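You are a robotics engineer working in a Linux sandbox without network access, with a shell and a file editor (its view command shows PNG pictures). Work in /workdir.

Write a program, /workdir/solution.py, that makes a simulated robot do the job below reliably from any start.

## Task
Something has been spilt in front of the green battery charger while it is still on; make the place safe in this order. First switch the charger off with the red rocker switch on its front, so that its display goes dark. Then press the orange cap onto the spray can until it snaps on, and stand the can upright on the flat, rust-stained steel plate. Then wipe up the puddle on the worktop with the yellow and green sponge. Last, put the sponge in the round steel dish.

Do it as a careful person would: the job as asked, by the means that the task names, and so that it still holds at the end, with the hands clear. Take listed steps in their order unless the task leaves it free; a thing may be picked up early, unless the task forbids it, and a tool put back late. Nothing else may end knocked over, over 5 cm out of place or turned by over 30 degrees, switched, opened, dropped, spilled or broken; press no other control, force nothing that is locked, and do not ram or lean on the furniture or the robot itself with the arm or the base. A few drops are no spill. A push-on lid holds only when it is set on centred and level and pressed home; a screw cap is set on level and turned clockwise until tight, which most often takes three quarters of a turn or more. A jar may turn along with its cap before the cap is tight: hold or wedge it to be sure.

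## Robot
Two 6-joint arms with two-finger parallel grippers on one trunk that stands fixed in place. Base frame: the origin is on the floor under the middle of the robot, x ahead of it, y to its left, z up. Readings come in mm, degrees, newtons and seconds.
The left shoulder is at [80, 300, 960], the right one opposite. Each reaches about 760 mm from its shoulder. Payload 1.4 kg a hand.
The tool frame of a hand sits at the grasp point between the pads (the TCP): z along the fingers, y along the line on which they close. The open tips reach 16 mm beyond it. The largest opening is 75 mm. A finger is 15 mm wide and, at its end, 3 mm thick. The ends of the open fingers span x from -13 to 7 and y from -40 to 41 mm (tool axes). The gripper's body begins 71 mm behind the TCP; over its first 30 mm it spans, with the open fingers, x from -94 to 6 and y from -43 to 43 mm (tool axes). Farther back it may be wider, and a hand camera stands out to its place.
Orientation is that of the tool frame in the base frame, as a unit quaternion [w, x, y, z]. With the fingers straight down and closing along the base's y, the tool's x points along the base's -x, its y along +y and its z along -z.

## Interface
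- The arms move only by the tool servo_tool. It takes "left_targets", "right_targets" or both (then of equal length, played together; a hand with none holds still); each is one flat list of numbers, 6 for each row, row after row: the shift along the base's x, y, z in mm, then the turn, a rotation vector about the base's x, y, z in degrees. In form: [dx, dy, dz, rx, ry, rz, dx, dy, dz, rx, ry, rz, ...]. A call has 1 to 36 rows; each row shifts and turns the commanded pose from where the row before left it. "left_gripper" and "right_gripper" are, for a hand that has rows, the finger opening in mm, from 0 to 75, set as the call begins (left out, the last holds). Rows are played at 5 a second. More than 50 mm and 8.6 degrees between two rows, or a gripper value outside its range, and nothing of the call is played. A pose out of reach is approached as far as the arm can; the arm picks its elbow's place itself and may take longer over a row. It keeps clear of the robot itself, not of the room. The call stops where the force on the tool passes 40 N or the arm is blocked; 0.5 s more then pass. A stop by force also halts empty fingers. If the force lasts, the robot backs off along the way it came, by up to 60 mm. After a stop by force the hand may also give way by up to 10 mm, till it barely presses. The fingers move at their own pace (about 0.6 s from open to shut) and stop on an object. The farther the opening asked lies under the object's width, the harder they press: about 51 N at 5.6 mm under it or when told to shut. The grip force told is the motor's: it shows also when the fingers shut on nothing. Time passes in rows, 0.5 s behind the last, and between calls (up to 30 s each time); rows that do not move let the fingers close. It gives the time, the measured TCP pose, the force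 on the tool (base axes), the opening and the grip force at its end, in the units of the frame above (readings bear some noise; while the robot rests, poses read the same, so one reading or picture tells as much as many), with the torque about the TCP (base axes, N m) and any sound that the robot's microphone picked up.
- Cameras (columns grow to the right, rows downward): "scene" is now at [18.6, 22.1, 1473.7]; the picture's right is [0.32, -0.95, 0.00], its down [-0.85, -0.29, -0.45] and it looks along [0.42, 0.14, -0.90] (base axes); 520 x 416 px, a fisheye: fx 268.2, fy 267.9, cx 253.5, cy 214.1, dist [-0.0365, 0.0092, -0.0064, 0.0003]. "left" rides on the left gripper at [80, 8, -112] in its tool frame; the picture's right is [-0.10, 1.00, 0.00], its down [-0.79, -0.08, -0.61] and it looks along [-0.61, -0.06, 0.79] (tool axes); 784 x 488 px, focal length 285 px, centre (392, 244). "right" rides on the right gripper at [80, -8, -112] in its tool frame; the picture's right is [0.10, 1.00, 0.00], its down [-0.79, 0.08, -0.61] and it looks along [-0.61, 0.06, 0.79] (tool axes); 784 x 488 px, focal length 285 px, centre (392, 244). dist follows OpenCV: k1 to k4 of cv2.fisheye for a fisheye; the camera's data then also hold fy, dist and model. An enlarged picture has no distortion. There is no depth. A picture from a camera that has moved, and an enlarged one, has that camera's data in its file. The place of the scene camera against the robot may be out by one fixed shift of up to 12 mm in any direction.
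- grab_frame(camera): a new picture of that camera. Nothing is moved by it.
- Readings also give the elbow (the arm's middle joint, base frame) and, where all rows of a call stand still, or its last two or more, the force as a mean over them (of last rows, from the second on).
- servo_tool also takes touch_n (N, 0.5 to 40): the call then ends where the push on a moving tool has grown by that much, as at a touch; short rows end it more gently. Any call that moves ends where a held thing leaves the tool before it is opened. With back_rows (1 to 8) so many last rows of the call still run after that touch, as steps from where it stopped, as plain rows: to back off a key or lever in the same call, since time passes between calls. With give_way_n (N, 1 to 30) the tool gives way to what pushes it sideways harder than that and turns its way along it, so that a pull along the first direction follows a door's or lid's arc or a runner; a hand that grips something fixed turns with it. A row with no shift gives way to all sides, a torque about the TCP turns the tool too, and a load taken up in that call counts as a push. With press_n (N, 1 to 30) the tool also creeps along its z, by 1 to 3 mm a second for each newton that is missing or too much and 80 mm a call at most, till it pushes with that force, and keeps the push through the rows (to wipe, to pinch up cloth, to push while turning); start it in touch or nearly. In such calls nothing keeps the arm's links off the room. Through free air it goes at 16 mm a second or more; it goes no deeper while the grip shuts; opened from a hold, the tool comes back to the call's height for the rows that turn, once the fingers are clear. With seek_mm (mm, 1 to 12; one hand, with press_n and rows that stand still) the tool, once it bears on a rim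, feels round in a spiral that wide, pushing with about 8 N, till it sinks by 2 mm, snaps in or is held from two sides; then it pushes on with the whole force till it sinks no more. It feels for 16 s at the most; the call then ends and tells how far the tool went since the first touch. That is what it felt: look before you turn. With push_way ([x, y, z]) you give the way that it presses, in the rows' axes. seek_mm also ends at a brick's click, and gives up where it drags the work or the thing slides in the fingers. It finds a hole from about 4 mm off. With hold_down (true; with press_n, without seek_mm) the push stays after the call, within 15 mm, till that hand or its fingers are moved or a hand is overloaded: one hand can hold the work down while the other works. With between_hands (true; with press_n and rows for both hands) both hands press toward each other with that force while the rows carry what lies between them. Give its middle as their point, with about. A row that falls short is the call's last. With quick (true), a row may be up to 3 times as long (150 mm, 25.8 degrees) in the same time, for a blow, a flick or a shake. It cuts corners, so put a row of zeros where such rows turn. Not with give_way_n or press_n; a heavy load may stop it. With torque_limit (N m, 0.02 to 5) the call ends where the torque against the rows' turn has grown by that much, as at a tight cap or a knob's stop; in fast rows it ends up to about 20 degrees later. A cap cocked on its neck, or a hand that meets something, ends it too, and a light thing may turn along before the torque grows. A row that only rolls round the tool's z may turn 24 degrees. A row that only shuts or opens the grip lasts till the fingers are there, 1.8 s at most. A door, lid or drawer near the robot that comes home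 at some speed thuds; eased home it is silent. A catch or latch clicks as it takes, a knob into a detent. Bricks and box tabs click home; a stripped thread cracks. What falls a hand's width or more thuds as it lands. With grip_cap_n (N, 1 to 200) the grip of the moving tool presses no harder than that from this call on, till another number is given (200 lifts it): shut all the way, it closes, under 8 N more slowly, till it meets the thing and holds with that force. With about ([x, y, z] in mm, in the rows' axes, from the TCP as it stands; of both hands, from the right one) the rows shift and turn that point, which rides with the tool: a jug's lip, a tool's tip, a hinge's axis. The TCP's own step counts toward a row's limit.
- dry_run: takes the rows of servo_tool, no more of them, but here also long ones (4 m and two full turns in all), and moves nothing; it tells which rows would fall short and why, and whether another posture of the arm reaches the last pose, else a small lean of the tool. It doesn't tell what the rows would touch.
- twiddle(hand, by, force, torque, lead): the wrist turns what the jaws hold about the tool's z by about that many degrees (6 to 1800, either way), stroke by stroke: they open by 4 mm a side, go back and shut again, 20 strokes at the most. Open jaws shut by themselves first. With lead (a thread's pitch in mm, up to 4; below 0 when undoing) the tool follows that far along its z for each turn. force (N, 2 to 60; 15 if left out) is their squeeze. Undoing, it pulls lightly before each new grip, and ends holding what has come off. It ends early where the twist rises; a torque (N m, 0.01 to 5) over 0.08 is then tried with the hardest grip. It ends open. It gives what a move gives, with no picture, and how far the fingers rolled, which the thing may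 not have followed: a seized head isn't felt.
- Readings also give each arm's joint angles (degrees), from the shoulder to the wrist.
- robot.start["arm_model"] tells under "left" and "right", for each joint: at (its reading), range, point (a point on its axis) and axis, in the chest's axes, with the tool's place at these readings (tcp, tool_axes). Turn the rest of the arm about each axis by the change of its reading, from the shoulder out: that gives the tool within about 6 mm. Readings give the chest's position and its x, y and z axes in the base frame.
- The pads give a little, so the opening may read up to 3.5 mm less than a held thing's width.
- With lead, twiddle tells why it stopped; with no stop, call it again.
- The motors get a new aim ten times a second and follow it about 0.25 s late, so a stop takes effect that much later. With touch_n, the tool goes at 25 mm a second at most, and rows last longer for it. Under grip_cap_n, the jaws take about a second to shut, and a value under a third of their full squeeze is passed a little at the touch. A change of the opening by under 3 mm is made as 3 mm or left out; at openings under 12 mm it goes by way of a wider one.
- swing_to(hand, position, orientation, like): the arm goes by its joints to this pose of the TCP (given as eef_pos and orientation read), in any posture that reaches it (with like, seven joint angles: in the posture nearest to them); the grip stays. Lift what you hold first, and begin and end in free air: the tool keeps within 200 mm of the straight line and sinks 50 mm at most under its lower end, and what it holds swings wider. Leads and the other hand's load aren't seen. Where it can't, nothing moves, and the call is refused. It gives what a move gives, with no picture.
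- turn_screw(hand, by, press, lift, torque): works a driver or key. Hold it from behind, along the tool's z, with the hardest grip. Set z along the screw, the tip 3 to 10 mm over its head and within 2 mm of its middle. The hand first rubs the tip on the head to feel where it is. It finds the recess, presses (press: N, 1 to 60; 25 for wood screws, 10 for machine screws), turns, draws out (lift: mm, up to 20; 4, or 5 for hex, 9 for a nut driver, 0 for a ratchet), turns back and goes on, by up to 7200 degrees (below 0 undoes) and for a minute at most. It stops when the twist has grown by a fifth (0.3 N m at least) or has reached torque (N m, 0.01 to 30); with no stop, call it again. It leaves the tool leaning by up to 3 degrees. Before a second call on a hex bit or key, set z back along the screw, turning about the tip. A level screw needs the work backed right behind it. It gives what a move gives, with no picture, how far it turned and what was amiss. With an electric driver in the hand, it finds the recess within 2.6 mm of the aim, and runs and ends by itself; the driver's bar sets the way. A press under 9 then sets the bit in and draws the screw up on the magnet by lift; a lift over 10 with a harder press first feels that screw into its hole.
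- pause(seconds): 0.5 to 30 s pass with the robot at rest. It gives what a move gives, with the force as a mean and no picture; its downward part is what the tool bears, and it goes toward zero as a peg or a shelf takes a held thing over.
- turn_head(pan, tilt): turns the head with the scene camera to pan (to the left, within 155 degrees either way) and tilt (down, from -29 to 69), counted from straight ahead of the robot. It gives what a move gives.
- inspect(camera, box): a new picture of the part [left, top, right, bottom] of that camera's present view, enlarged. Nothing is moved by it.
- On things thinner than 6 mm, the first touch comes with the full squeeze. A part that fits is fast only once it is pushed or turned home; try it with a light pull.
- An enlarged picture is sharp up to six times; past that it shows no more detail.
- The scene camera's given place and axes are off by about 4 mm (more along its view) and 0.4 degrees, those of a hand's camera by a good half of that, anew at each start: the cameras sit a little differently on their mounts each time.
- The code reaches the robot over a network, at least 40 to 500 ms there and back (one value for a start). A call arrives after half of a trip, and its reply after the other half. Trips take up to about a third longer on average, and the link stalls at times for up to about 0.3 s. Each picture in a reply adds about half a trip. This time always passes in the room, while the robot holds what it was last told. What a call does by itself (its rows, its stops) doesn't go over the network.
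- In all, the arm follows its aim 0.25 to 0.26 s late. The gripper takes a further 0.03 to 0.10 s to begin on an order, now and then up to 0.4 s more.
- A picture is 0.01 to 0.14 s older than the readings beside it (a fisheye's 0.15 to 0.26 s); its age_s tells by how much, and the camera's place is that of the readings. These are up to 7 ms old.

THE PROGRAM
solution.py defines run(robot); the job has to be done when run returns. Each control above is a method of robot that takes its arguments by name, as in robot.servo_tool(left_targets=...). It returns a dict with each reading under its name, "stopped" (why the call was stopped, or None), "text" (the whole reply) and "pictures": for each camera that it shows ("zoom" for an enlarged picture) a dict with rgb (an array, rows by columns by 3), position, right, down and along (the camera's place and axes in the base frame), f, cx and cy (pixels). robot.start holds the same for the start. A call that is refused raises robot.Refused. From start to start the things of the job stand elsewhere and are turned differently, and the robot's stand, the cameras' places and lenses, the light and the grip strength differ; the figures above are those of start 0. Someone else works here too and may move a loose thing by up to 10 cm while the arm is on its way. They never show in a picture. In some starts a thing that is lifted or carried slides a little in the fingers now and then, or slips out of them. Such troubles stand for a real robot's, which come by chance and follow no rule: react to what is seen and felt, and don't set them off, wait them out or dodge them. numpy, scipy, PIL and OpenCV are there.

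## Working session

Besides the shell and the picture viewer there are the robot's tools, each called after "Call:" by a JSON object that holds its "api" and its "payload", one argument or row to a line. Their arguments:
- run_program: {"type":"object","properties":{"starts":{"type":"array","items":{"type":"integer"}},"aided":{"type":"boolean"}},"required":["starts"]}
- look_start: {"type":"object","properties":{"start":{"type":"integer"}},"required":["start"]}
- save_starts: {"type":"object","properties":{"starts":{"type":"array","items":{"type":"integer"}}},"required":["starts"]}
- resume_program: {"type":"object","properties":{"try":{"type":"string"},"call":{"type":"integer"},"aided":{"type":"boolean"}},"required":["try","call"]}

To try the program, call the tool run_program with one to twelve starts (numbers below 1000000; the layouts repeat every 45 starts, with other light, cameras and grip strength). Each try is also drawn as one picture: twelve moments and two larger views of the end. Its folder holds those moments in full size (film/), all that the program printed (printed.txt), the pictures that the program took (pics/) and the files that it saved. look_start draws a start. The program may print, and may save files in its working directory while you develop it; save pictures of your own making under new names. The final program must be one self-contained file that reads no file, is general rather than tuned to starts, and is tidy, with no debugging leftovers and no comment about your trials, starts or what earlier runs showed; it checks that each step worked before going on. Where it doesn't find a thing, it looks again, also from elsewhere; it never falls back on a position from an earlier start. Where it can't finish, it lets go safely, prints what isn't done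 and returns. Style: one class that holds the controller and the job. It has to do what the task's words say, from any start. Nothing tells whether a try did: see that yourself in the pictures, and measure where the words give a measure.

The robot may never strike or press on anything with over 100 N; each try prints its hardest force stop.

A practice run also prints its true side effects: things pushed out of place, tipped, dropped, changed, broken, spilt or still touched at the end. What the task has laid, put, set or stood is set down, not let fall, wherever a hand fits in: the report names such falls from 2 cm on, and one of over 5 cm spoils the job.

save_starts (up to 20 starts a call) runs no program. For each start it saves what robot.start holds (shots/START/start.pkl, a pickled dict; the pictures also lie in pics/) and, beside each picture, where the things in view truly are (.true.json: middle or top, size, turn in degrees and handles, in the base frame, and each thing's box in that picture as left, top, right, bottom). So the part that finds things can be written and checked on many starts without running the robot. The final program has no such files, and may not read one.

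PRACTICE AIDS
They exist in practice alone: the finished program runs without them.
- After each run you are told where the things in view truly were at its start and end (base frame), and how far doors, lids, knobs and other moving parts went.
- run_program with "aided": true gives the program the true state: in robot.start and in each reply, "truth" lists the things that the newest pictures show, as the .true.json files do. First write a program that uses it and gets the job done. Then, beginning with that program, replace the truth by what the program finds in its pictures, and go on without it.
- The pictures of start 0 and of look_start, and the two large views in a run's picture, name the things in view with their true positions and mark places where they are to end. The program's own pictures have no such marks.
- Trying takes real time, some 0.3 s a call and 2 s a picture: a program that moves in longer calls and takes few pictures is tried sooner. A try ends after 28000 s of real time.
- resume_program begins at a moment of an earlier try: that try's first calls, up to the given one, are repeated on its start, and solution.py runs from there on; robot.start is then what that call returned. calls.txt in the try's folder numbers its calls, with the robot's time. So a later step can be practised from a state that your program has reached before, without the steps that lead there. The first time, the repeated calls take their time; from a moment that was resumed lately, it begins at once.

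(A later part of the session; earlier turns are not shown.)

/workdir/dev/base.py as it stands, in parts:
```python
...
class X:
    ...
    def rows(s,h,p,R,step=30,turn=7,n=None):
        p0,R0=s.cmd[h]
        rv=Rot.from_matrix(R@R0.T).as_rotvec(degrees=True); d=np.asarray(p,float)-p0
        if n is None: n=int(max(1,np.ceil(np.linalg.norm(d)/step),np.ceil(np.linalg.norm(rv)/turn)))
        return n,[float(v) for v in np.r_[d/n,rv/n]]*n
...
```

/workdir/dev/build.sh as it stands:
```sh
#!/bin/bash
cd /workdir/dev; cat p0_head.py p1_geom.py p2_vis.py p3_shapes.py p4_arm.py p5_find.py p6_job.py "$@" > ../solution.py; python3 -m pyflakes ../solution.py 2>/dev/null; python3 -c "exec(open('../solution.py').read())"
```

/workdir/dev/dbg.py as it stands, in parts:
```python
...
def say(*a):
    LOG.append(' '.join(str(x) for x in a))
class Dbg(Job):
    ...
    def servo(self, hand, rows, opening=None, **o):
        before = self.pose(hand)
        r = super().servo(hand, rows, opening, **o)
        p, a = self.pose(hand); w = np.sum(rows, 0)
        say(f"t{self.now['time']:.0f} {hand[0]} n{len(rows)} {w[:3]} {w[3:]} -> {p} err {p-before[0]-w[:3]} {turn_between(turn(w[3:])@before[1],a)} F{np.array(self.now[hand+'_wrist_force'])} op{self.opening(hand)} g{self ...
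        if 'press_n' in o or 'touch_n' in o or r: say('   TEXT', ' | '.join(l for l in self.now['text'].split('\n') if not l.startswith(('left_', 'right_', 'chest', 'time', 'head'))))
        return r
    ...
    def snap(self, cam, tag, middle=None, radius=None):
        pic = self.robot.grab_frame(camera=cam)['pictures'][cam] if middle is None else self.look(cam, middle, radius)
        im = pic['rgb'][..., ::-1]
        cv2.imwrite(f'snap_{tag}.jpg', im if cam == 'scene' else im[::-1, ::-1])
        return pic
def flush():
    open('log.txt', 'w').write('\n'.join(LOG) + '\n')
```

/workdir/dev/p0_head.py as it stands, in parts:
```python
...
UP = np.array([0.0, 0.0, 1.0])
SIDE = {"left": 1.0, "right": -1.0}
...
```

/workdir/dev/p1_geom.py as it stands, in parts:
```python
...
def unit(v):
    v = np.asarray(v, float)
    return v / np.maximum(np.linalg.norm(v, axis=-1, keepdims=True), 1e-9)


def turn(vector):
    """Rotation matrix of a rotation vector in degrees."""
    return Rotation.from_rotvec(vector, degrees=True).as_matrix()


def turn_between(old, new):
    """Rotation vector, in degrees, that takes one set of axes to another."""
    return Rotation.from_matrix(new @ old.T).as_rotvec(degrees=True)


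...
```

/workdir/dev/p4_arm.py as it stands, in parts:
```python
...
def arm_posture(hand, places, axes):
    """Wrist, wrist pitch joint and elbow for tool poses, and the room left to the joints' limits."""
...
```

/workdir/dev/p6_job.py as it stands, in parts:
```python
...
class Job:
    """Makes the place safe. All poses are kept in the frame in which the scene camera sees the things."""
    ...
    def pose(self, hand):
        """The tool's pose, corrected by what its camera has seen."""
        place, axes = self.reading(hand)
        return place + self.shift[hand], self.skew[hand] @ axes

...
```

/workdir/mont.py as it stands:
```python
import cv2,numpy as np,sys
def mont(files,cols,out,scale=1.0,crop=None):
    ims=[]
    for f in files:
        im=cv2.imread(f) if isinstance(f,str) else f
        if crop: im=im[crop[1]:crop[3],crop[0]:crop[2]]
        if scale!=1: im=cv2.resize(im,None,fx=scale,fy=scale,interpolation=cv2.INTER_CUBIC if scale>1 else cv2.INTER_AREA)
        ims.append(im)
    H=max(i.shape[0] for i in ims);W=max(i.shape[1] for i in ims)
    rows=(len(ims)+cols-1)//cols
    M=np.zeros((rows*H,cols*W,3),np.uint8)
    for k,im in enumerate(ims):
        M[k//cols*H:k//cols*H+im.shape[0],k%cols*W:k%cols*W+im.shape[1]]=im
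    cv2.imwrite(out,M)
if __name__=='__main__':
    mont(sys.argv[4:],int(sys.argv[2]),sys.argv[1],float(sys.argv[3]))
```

Call:
{"api": "resume_program", "payload": {
  "try": "009_start0",
  "call": 66,
  "aided": true
}}

```text
start 0: the program ran to its end; ended at 83 s after 12 calls; force stops 0; side effects: lubricant can/cap is still touched; sponge was laid on the spill, not wiped over it; picture: runs/010_start0/film.png
truly, at the start (base frame, mm): charger switch middle [669.0, 180.0, 979.0], turned to 12.0 degrees (shut -12.0, open 12.0); brake cleaner can middle [546.0, 249.0, 991.0], turned -34.0 degrees; steel plate middle [570.0, 365.0, 916.0], turned 0.0 degrees; sponge middle [512.0, -203.0, 926.0]; steel parts dish middle [664.0, -301.0, 931.0], turned -100.0 degrees; lid middle [550.0, 140.0, 933.0], turned -90.0 degrees; eighth drawer middle [660.0, -505.0, 757.0], slid to 0.0 (shut 0.0, open 420.0)
truly, at the end (base frame, mm): charger switch middle [669.0, 180.0, 979.0], turned to 12.0 degrees (shut -12.0, open 12.0); brake cleaner can middle [584.0, 244.0, 991.0], turned -37.0 degrees; steel plate middle [570.0, 365.0, 916.0], turned 0.0 degrees; sponge middle [512.0, -203.0, 926.0]; steel parts dish middle [664.0, -301.0, 931.0], turned -100.0 degrees; lid middle [581.0, 244.0, 1077.0], turned -104.0 degrees; battery charger middle [750.0, 240.0, 997.0], turned -90.0 degrees; red charger lead middle [767.0, 187.0, 921.0]; red charger clamp middle [785.0, 52.0, 937.0], turned -167.0 degrees; black charger clamp middle [755.0, 33.0, 919.0], turned 180.0 degrees; seventh drawer middle [660.0, 49.0, 757.0], slid to 0.0 (shut 0.0, open 420.0); nail middle [880.0, 530.0, 998.0], slid to 0.0 (shut 0.0, open 32.0); socket case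 lid middle [621.0, 634.0, 920.0], turned to -0.0 degrees (shut 180.0, open 0.0); timber block middle [880.0, 530.0, 948.0], turned -94.0 degrees; charger cord middle [982.0, 384.0, 979.0]
truly, parts that move: charger switch turns from -12 (shut) to 12 (open) degrees: 12 at the start, 12 to 12 on the way, 12 at the end; eighth drawer slides from 0 (shut) to 420 (open) mm: 0 at the start, 0 to 0 on the way, 0 at the end; socket case lid turns from 180 (shut) to 0 (open) degrees: -0 at the start, -0 to -0 on the way, -0 at the end; seventh drawer slides from 0 (shut) to 420 (open) mm: 0 at the start, 0 to 0 on the way, 0 at the end; nail slides from 0 (shut) to 32 (open) mm: 0 at the start, 0 to 0 on the way, 0 at the end
time: 70.8
left_eef_pos: [552.4, 247.6, 1072.5]
left_orientation: [0.529, 0.047, 0.847, -0.004]
left_wrist_force: [2.3, -0.9, 1.3]
left_mean force: [3.48, -0.63, 0.69]
left_wrist_torque: [0.02, 0.04, 0.04]
left_opening: 63.7
left_grip_force: 51.2
left_joint angles: [7.3, 5.9, 0.0, 99.0, 11.3, 93.3, -1.1]
left_elbow: [107.0, 293.9, 1223.1]
right_eef_pos: [238.8, -518.0, 1111.2]
right_orientation: [0.418, 0.374, 0.804, -0.197]
right_wrist_force: [0.3, 0.4, 0.2]
right_mean force: [0.16, 0.11, -0.11]
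right_wrist_torque: [-0.06, 0.01, -0.02]
right_opening: 74.9
right_grip_force: 0.0
right_joint angles: [-50.9, -32.1, 0.0, 112.1, 45.1, 89.4, -0.7]
right_elbow: [-16.1, -207.0, 1184.0]
chest position: [-0.1, -0.2, 960.0]
chest axes: [[1.0, 0.0, 0.0], [0.0, 1.0, 0.0], [0.0, 0.0, 1.0]]
head pan, tilt: [0.0, 45.1]
['stopped', 'text', 'time', 'left_eef_pos', 'left_orientation', 'left_wrist_force', 'left_mean force', 'left_wrist_torque', 'left_opening', 'left_grip_force', 'left_joint angles', 'left_elbow', 'right_eef_pos', 'right_orientation', 'right_wrist_force', 'right_mean force', 'right_wrist_torque', 'right_opening', 'right_grip_force', 'right_joint angles', 'right_elbow', "left joints allow a turn about the tool's z of", 'chest position', 'chest axes', 'head pan, tilt', 'stops so far', 'stopped in row 8 (left hand)', 'truth', 'pictures']
```

```bash
cd /workdir/runs/010_start0; cat log.txt | cut -c1-420; python3 ../../mont.py ../../v/m1.png 3 0.6 snap*.jpg
```

```text
t73 l n8 [0. 0. 0.] [0. 0. 0.] -> [ 554.9  247.9 1069.6] err [ 2.5  0.3 -2.9] [-0.1 -2.7  0.2] F[ 2.3 -0.2  5.2] op63.7 g51.1 {'press_n': 5, 'push_way': [0, 0, -1]} 
   TEXT left joints allow a turn about the tool's z of: [120.0, -120.0]
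t76 l n8 [0. 0. 0.] [0. 0. 0.] -> [ 564.   247.  1070.4] err [ 9.1 -0.9  0.8] [-0.7 -5.5 -0. ] F[0.1 0.3 6.8] op63.7 g50.8 {'press_n': 12, 'push_way': [0, 0, -1]} 
   TEXT left joints allow a turn about the tool's z of: [120.0, -120.0]
t78 l n8 [0. 0. 0.] [0. 0. 0.] -> [ 573.6  245.8 1071.6] err [ 9.6 -1.2  1.2] [-1.1 -7.6 -0. ] F[-2.9 -0.6 11.3] op63.7 g50.8 {'press_n': 20, 'push_way': [0, 0, -1]} 
   TEXT left joints allow a turn about the tool's z of: [120.0, -120.0]
t81 l n8 [0. 0. 0.] [0. 0. 0.] -> [ 591.5  244.2 1075.2] err [17.9 -1.6  3.6] [ -1.1 -10.7   0.4] F[-0.1  0.2  0.6] op64.0 g51.0 {'press_n': 28, 'push_way': [0, 0, -1]} stopped in row 8 (left hand): the arm was blocked; the commanded pose is now the measured one
   TEXT left joints allow a turn about the tool's z of: [110.0, -110.0] | stops so far: 1 | stopped in row 8 (left hand): the arm was blocked; the commanded pose is now the measured one
t83 l n6 [ 0.  0. 30.] [0. 0. 0.] -> [ 589.4  244.8 1080.3] err [ -2.1   0.6 -24.9] [ 0.5  4.1 -0. ] F[-0.7 -1.  -2.5] op64.0 g50.7  
```

View /workdir/v/m1.png

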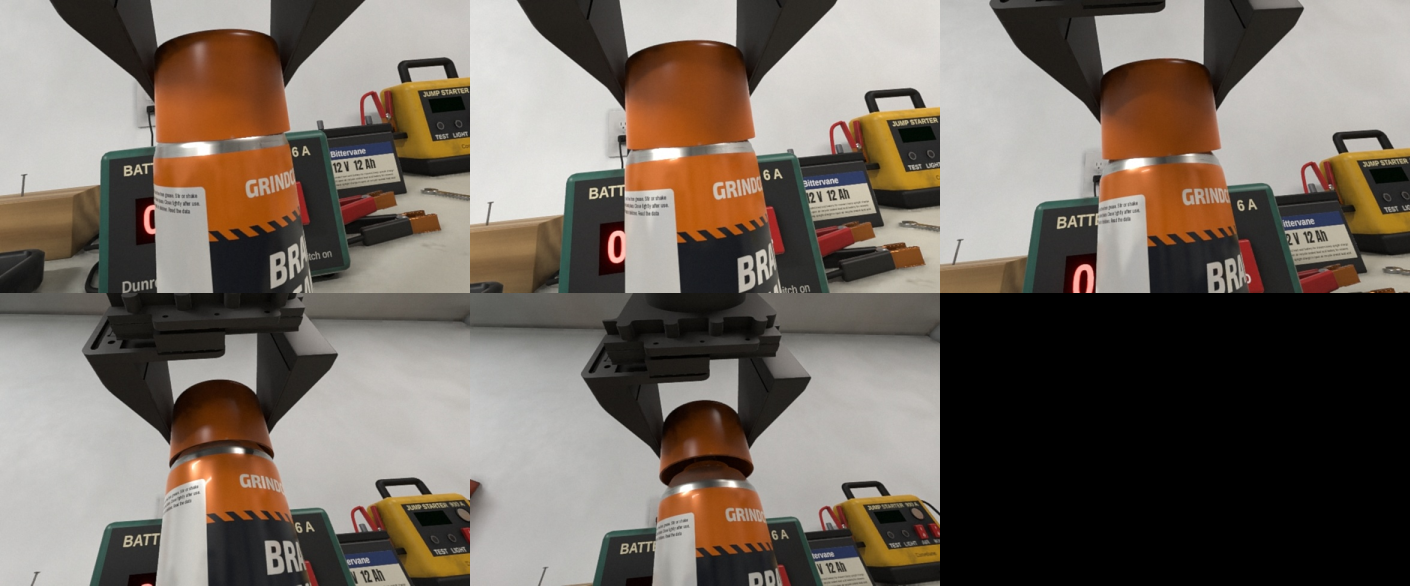

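```bash
cd /workdir; cat > dev/soft.py <<'E'
STIFF = np.array([80, 80, 80, 10, 10, 10.])
def joints_of(hand, place, axes):
    wrist, pitch_joint, elbow, _ = arm_posture(hand, place, axes)
    foot = np.array([60.0, 300.0 * SIDE[hand], 960.0])
    out = unit((wrist - foot) * [1, 1, 0]); across = np.cross(UP, out)
    return [(foot, UP), (foot + 20 * out, across), (elbow, across), (pitch_joint, across),
            (wrist, np.cross(across, unit(wrist - pitch_joint))), (wrist, axes[:, 2])]
def pushing_aim(hand, place, axes, force, point=None):
    aim, frame = place, axes
    point = place if point is None else point
    for (pivot, axis), k in zip(joints_of(hand, place, axes)[::-1], STIFF[::-1]):
        give = turn(axis * np.degrees(np.cross(point - pivot, force) @ axis / 1000 / k))
        aim, frame = pivot + give @ (aim - pivot), give @ frame
    return aim, frame
E
cat > dev/e5.py <<'E'
def run(robot):
    j = Dbg(robot); h='left'
    try:
        j.now = robot.pause(seconds=0.5)
        t, a = j.pose(h); mid = t - 29 * UP
        aim = t, a
        for f in np.arange(1, 31, 1.5):
            new = pushing_aim(h, t, a, -f * UP)
            row = np.r_[new[0] - aim[0], turn_between(aim[1], new[1])]; aim = new
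            r = Job.servo(j, h, np.vstack([np.tile(row / 3, (3, 1)), np.zeros((2, 6))]))
            p, ax = j.pose(h)
            say(f, 'aim', aim[0] - t, turn_between(a, aim[1]), 'is', p - t, turn_between(a, ax), 'F', j.now['left_mean force'], j.now['left_wrist_torque'], np.array(j.now['left_joint angles']), r, [k for k in j.now if 'sound' in k.lower() or 'hear' in k.lower()])
            if f in (4, 10, 16, 22, 28) or r: j.snap(h, f'p{f:04.1f}', mid, 70)
            if r: break
        say(j.now['text'][-300:])
    except RuntimeError as e:
        print('ERR', e)
    finally:
        flush()
E
dev/build.sh dbg.py soft.py e5.py
```

```text
(no output)
```

Call:
{"api": "resume_program", "payload": {
  "try": "009_start0",
  "call": 66
}}

```text
start 0: the program ran to its end; ended at 86 s after 14 calls; force stops 0; side effects: lubricant can/cap is still touched; sponge was laid on the spill, not wiped over it; picture: runs/011_start0/film.png
truly, at the start (base frame, mm): charger switch middle [669.0, 180.0, 979.0], turned to 12.0 degrees (shut -12.0, open 12.0); brake cleaner can middle [546.0, 249.0, 991.0], turned -34.0 degrees; steel plate middle [570.0, 365.0, 916.0], turned 0.0 degrees; sponge middle [512.0, -203.0, 926.0]; steel parts dish middle [664.0, -301.0, 931.0], turned -100.0 degrees; lid middle [550.0, 140.0, 933.0], turned -90.0 degrees; eighth drawer middle [660.0, -505.0, 757.0], slid to 0.0 (shut 0.0, open 420.0)
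truly, at the end (base frame, mm): charger switch middle [669.0, 180.0, 979.0], turned to 12.0 degrees (shut -12.0, open 12.0); brake cleaner can middle [546.0, 249.0, 991.0], turned -34.0 degrees; steel plate middle [570.0, 365.0, 916.0], turned 0.0 degrees; sponge middle [512.0, -203.0, 926.0]; steel parts dish middle [664.0, -301.0, 931.0], turned -100.0 degrees; lid middle [545.0, 249.0, 1064.0], turned -104.0 degrees; battery charger middle [750.0, 240.0, 997.0], turned -90.0 degrees; red charger lead middle [767.0, 187.0, 921.0]; black charger lead middle [780.0, 236.0, 915.0]; black charger clamp middle [755.0, 33.0, 919.0], turned 180.0 degrees; red charger clamp middle [785.0, 52.0, 937.0], turned -167.0 degrees; seventh drawer middle [660.0, 49.0, 757.0], slid to 0.0 (shut 0.0, open 420.0); socket case lid middle [621.0, 634.0, 920.0], turned to -0.0 degrees (shut 180.0, open 0.0); nail middle [880.0, 530.0, 998.0], slid to 0.0 (shut 0.0, open 32.0)
truly, parts that move: charger switch turns from -12 (shut) to 12 (open) degrees: 12 at the start, 12 to 12 on the way, 12 at the end; eighth drawer slides from 0 (shut) to 420 (open) mm: 0 at the start, 0 to 0 on the way, 0 at the end; seventh drawer slides from 0 (shut) to 420 (open) mm: 0 at the start, 0 to 0 on the way, 0 at the end; socket case lid turns from 180 (shut) to 0 (open) degrees: -0 at the start, -0 to -0 on the way, -0 at the end; nail slides from 0 (shut) to 32 (open) mm: 0 at the start, 0 to 0 on the way, 0 at the end
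```

```bash
cd /workdir/runs/011_start0; cat log.txt | cut -c1-300; python3 ../../mont.py ../../v/m1.png 3 0.5 snap*.jpg
```

```text
1.0 aim [-3.1  0.3 -9.1] [ 0.2  1.8 -0. ] is [-1.9 -0.1 -3.4] [-0.1  0.7 -0. ] F [0.72, -0.33, 0.18] [-0.02, -0.03, 0.04] [ 7.3  5.8  0.  99.2 11.8 93.2 -1. ] None []
2.5 aim [ -8.2   0.8 -22.5] [ 0.5  4.4 -0. ] is [-2.3  0.3 -4.2] [0.1 0.8 0.1] F [2.41, -0.51, 1.18] [0.0, -0.09, -0.03] [ 7.3  5.8  0.  99.3 11.8 93.3 -1.2] None []
4.0 aim [-13.8   1.4 -35.6] [ 0.8  7.1 -0.1] is [-2.3  0.5 -4.9] [0.1 1.  0.2] F [1.44, -0.14, 3.28] [-0.05, -0.07, -0.05] [ 7.3  5.9  0.  99.4 11.8 93.4 -1.1] None []
5.5 aim [-19.8   2.1 -48.3] [ 1.1  9.8 -0.1] is [-2.6  0.9 -5.6] [-0.   1.   0.1] F [1.95, -0.33, 4.59] [-0.01, 0.0, 0.0] [ 7.2  5.9  0.  99.5 11.8 93.3 -1. ] None []
7.0 aim [-26.2   2.8 -60.7] [ 1.4 12.4 -0.1] is [-2.9  0.6 -6.1] [-0.   1.   0.1] F [1.72, -0.51, 5.54] [-0.01, 0.03, -0.05] [ 7.3  5.8  0.  99.6 11.7 93.4 -0.9] None []
8.5 aim [-33.1   3.5 -72.7] [ 1.7 15.1 -0.1] is [-3.   0.9 -6.7] [-0.1  1.2  0.2] F [1.93, -0.39, 6.29] [-0.07, -0.06, -0.04] [ 7.2  5.8  0.  99.7 11.8 93.3 -0.9] None []
10.0 aim [-40.4   4.3 -84.2] [ 2.  17.7 -0.2] is [-3.4  1.1 -7.7] [-0.1  1.4  0.2] F [2.0, -0.18, 7.52] [-0.1, -0.05, -0.02] [ 7.2  5.8  0.  99.7 11.9 93.3 -0.9] None []
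11.5 aim [-48.1   5.2 -95.4] [ 2.3 20.4 -0.2] is [-4.1  1.5 -8.8] [-0.1  1.5  0.2] F [2.4, -0.33, 9.58] [-0.09, 0.04, -0.04] [ 7.2  5.8  0.  99.8 12.  93.4 -0.9] None []
13.0 aim [ -56.1    6.1 -106.1] [ 2.6 23.1 -0.2] is [ 1.   2.2 -0.8] [-0.2 -0.6  0.4] F [2.59, -0.41, 10.27] [-0.01, -0.11, 0.03] [ 7.1  5.7  0.  99.8 10.  93.5 -0.9] stopped in row 5 (left hand): the arm was blocked; the commanded pose is now the measured one []
eft joints allow a turn about the tool's z of: [120.0, -120.0]
chest position: [-0.1, -0.2, 960.0]
chest axes: [[1.0, 0.0, 0.0], [0.0, 1.0, 0.0], [0.0, 0.0, 1.0]]
head pan, tilt: [0.0, 45.1]
stops so far: 1
stopped in row 5 (left hand): the arm was blocked; the commanded pose is now the measured one
```

View /workdir/v/m1.png

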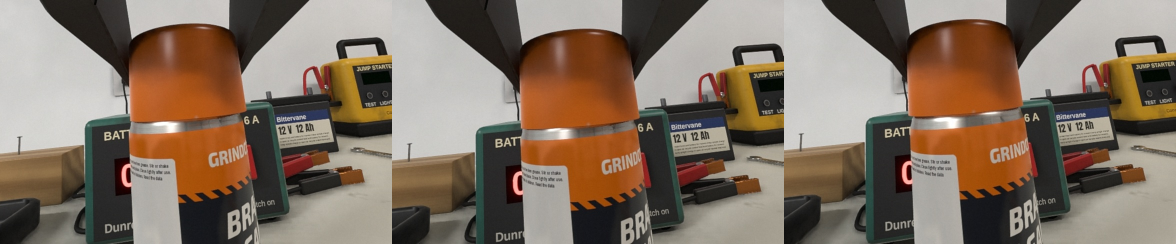

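```bash
cd /workdir; cat > dev/e5.py <<'E'
def run(robot):
    j = Dbg(robot); h='left'
    try:
        j.now = robot.pause(seconds=0.5)
        t, a = j.pose(h); mid = t - 29 * UP
        for peak in (14, 18, 22, 26, 30):
            aim = t, a; rows = []
            for f in np.r_[np.linspace(0, peak, 15)[1:], peak, peak, peak, np.linspace(peak, 0, 11)[1:]]:
                new = pushing_aim(h, t, a, -f * UP)
                rows.append(np.r_[new[0] - aim[0], turn_between(aim[1], new[1])]); aim = new
            r = Job.servo(j, h, rows)
            p, ax = j.pose(h)
            say(peak, 'is', p - t, turn_between(a, ax), 'F', j.now['left_wrist_force'], r, [l for l in j.now['text'].split('\n') if not l.startswith(('left', 'right', 'chest', 'head'))])
            j.snap(h, f'p{peak:04.1f}', mid, 70)
            if r: break
    except RuntimeError as e:
        print('ERR', e)
    finally:
        flush()
E
dev/build.sh dbg.py soft.py e5.py
```

```text
(no output)
```

Call:
{"api": "resume_program", "payload": {
  "try": "009_start0",
  "call": 66
}}

```text
start 0: the program ran to its end; ended at 100 s after 12 calls; force stops 0; side effects: lubricant can/cap is still touched; sponge was laid on the spill, not wiped over it; picture: runs/012_start0/film.png
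truly, at the start (base frame, mm): charger switch middle [669.0, 180.0, 979.0], turned to 12.0 degrees (shut -12.0, open 12.0); brake cleaner can middle [546.0, 249.0, 991.0], turned -34.0 degrees; steel plate middle [570.0, 365.0, 916.0], turned 0.0 degrees; sponge middle [512.0, -203.0, 926.0]; steel parts dish middle [664.0, -301.0, 931.0], turned -100.0 degrees; lid middle [550.0, 140.0, 933.0], turned -90.0 degrees; eighth drawer middle [660.0, -505.0, 757.0], slid to 0.0 (shut 0.0, open 420.0)
truly, at the end (base frame, mm): charger switch middle [669.0, 180.0, 979.0], turned to 12.0 degrees (shut -12.0, open 12.0); brake cleaner can middle [556.0, 248.0, 992.0], turned -34.0 degrees; steel plate middle [570.0, 365.0, 916.0], turned 0.0 degrees; sponge middle [512.0, -203.0, 926.0]; steel parts dish middle [664.0, -301.0, 931.0], turned -100.0 degrees; lid middle [553.0, 248.0, 1064.0], turned -104.0 degrees; battery charger middle [750.0, 240.0, 997.0], turned -90.0 degrees; red charger lead middle [767.0, 187.0, 921.0]; black charger lead middle [780.0, 236.0, 915.0]; red charger clamp middle [785.0, 52.0, 937.0], turned -167.0 degrees; black charger clamp middle [755.0, 33.0, 919.0], turned 180.0 degrees; seventh drawer middle [660.0, 49.0, 757.0], slid to 0.0 (shut 0.0, open 420.0); socket case lid middle [621.0, 634.0, 920.0], turned to -0.0 degrees (shut 180.0, open 0.0); nail middle [880.0, 530.0, 998.0], slid to 0.0 (shut 0.0, open 32.0); timber block middle [880.0, 530.0, 948.0], turned -94.0 degrees
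truly, parts that move: charger switch turns from -12 (shut) to 12 (open) degrees: 12 at the start, 12 to 12 on the way, 12 at the end; eighth drawer slides from 0 (shut) to 420 (open) mm: 0 at the start, 0 to 0 on the way, 0 at the end; seventh drawer slides from 0 (shut) to 420 (open) mm: 0 at the start, 0 to 0 on the way, 0 at the end; socket case lid turns from 180 (shut) to 0 (open) degrees: -0 at the start, -0 to -0 on the way, -0 at the end; nail slides from 0 (shut) to 32 (open) mm: 0 at the start, 0 to 0 on the way, 0 at the end
```

```bash
cd /workdir/runs/012_start0; cat log.txt | cut -c1-400; python3 ../../mont.py ../../v/m1.png 3 0.5 snap*.jpg
```

```text
14 is [-2.4  1.3 -5. ] [-0.2  0.6  0.4] F [-2.3, -0.4, -4.3] None ['time: 76.8', 'heard: snap']
18 is [-2.5  2.2 -4.8] [-0.3  0.7  0.5] F [-2.5, -0.4, -3.7] None ['time: 83.2']
22 is [-2.2  1.5 -4.9] [-0.2  0.8  0.4] F [-0.6, -0.4, -2.1] None ['time: 89.4']
26 is [-2.4  1.8 -4.9] [-0.   0.8  0.1] F [-3.4, 0.7, -4.4] None ['time: 95.8']
30 is [ 6.4  0.7 -5. ] [-0.4 -1.4  0.5] F [-2.0, -0.1, -0.4] stopped in row 16 (left hand): the arm was blocked; the commanded pose is now the measured one ['time: 99.8', 'stops so far: 1', 'stopped in row 16 (left hand): the arm was blocked; the commanded pose is now the measured one']
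```

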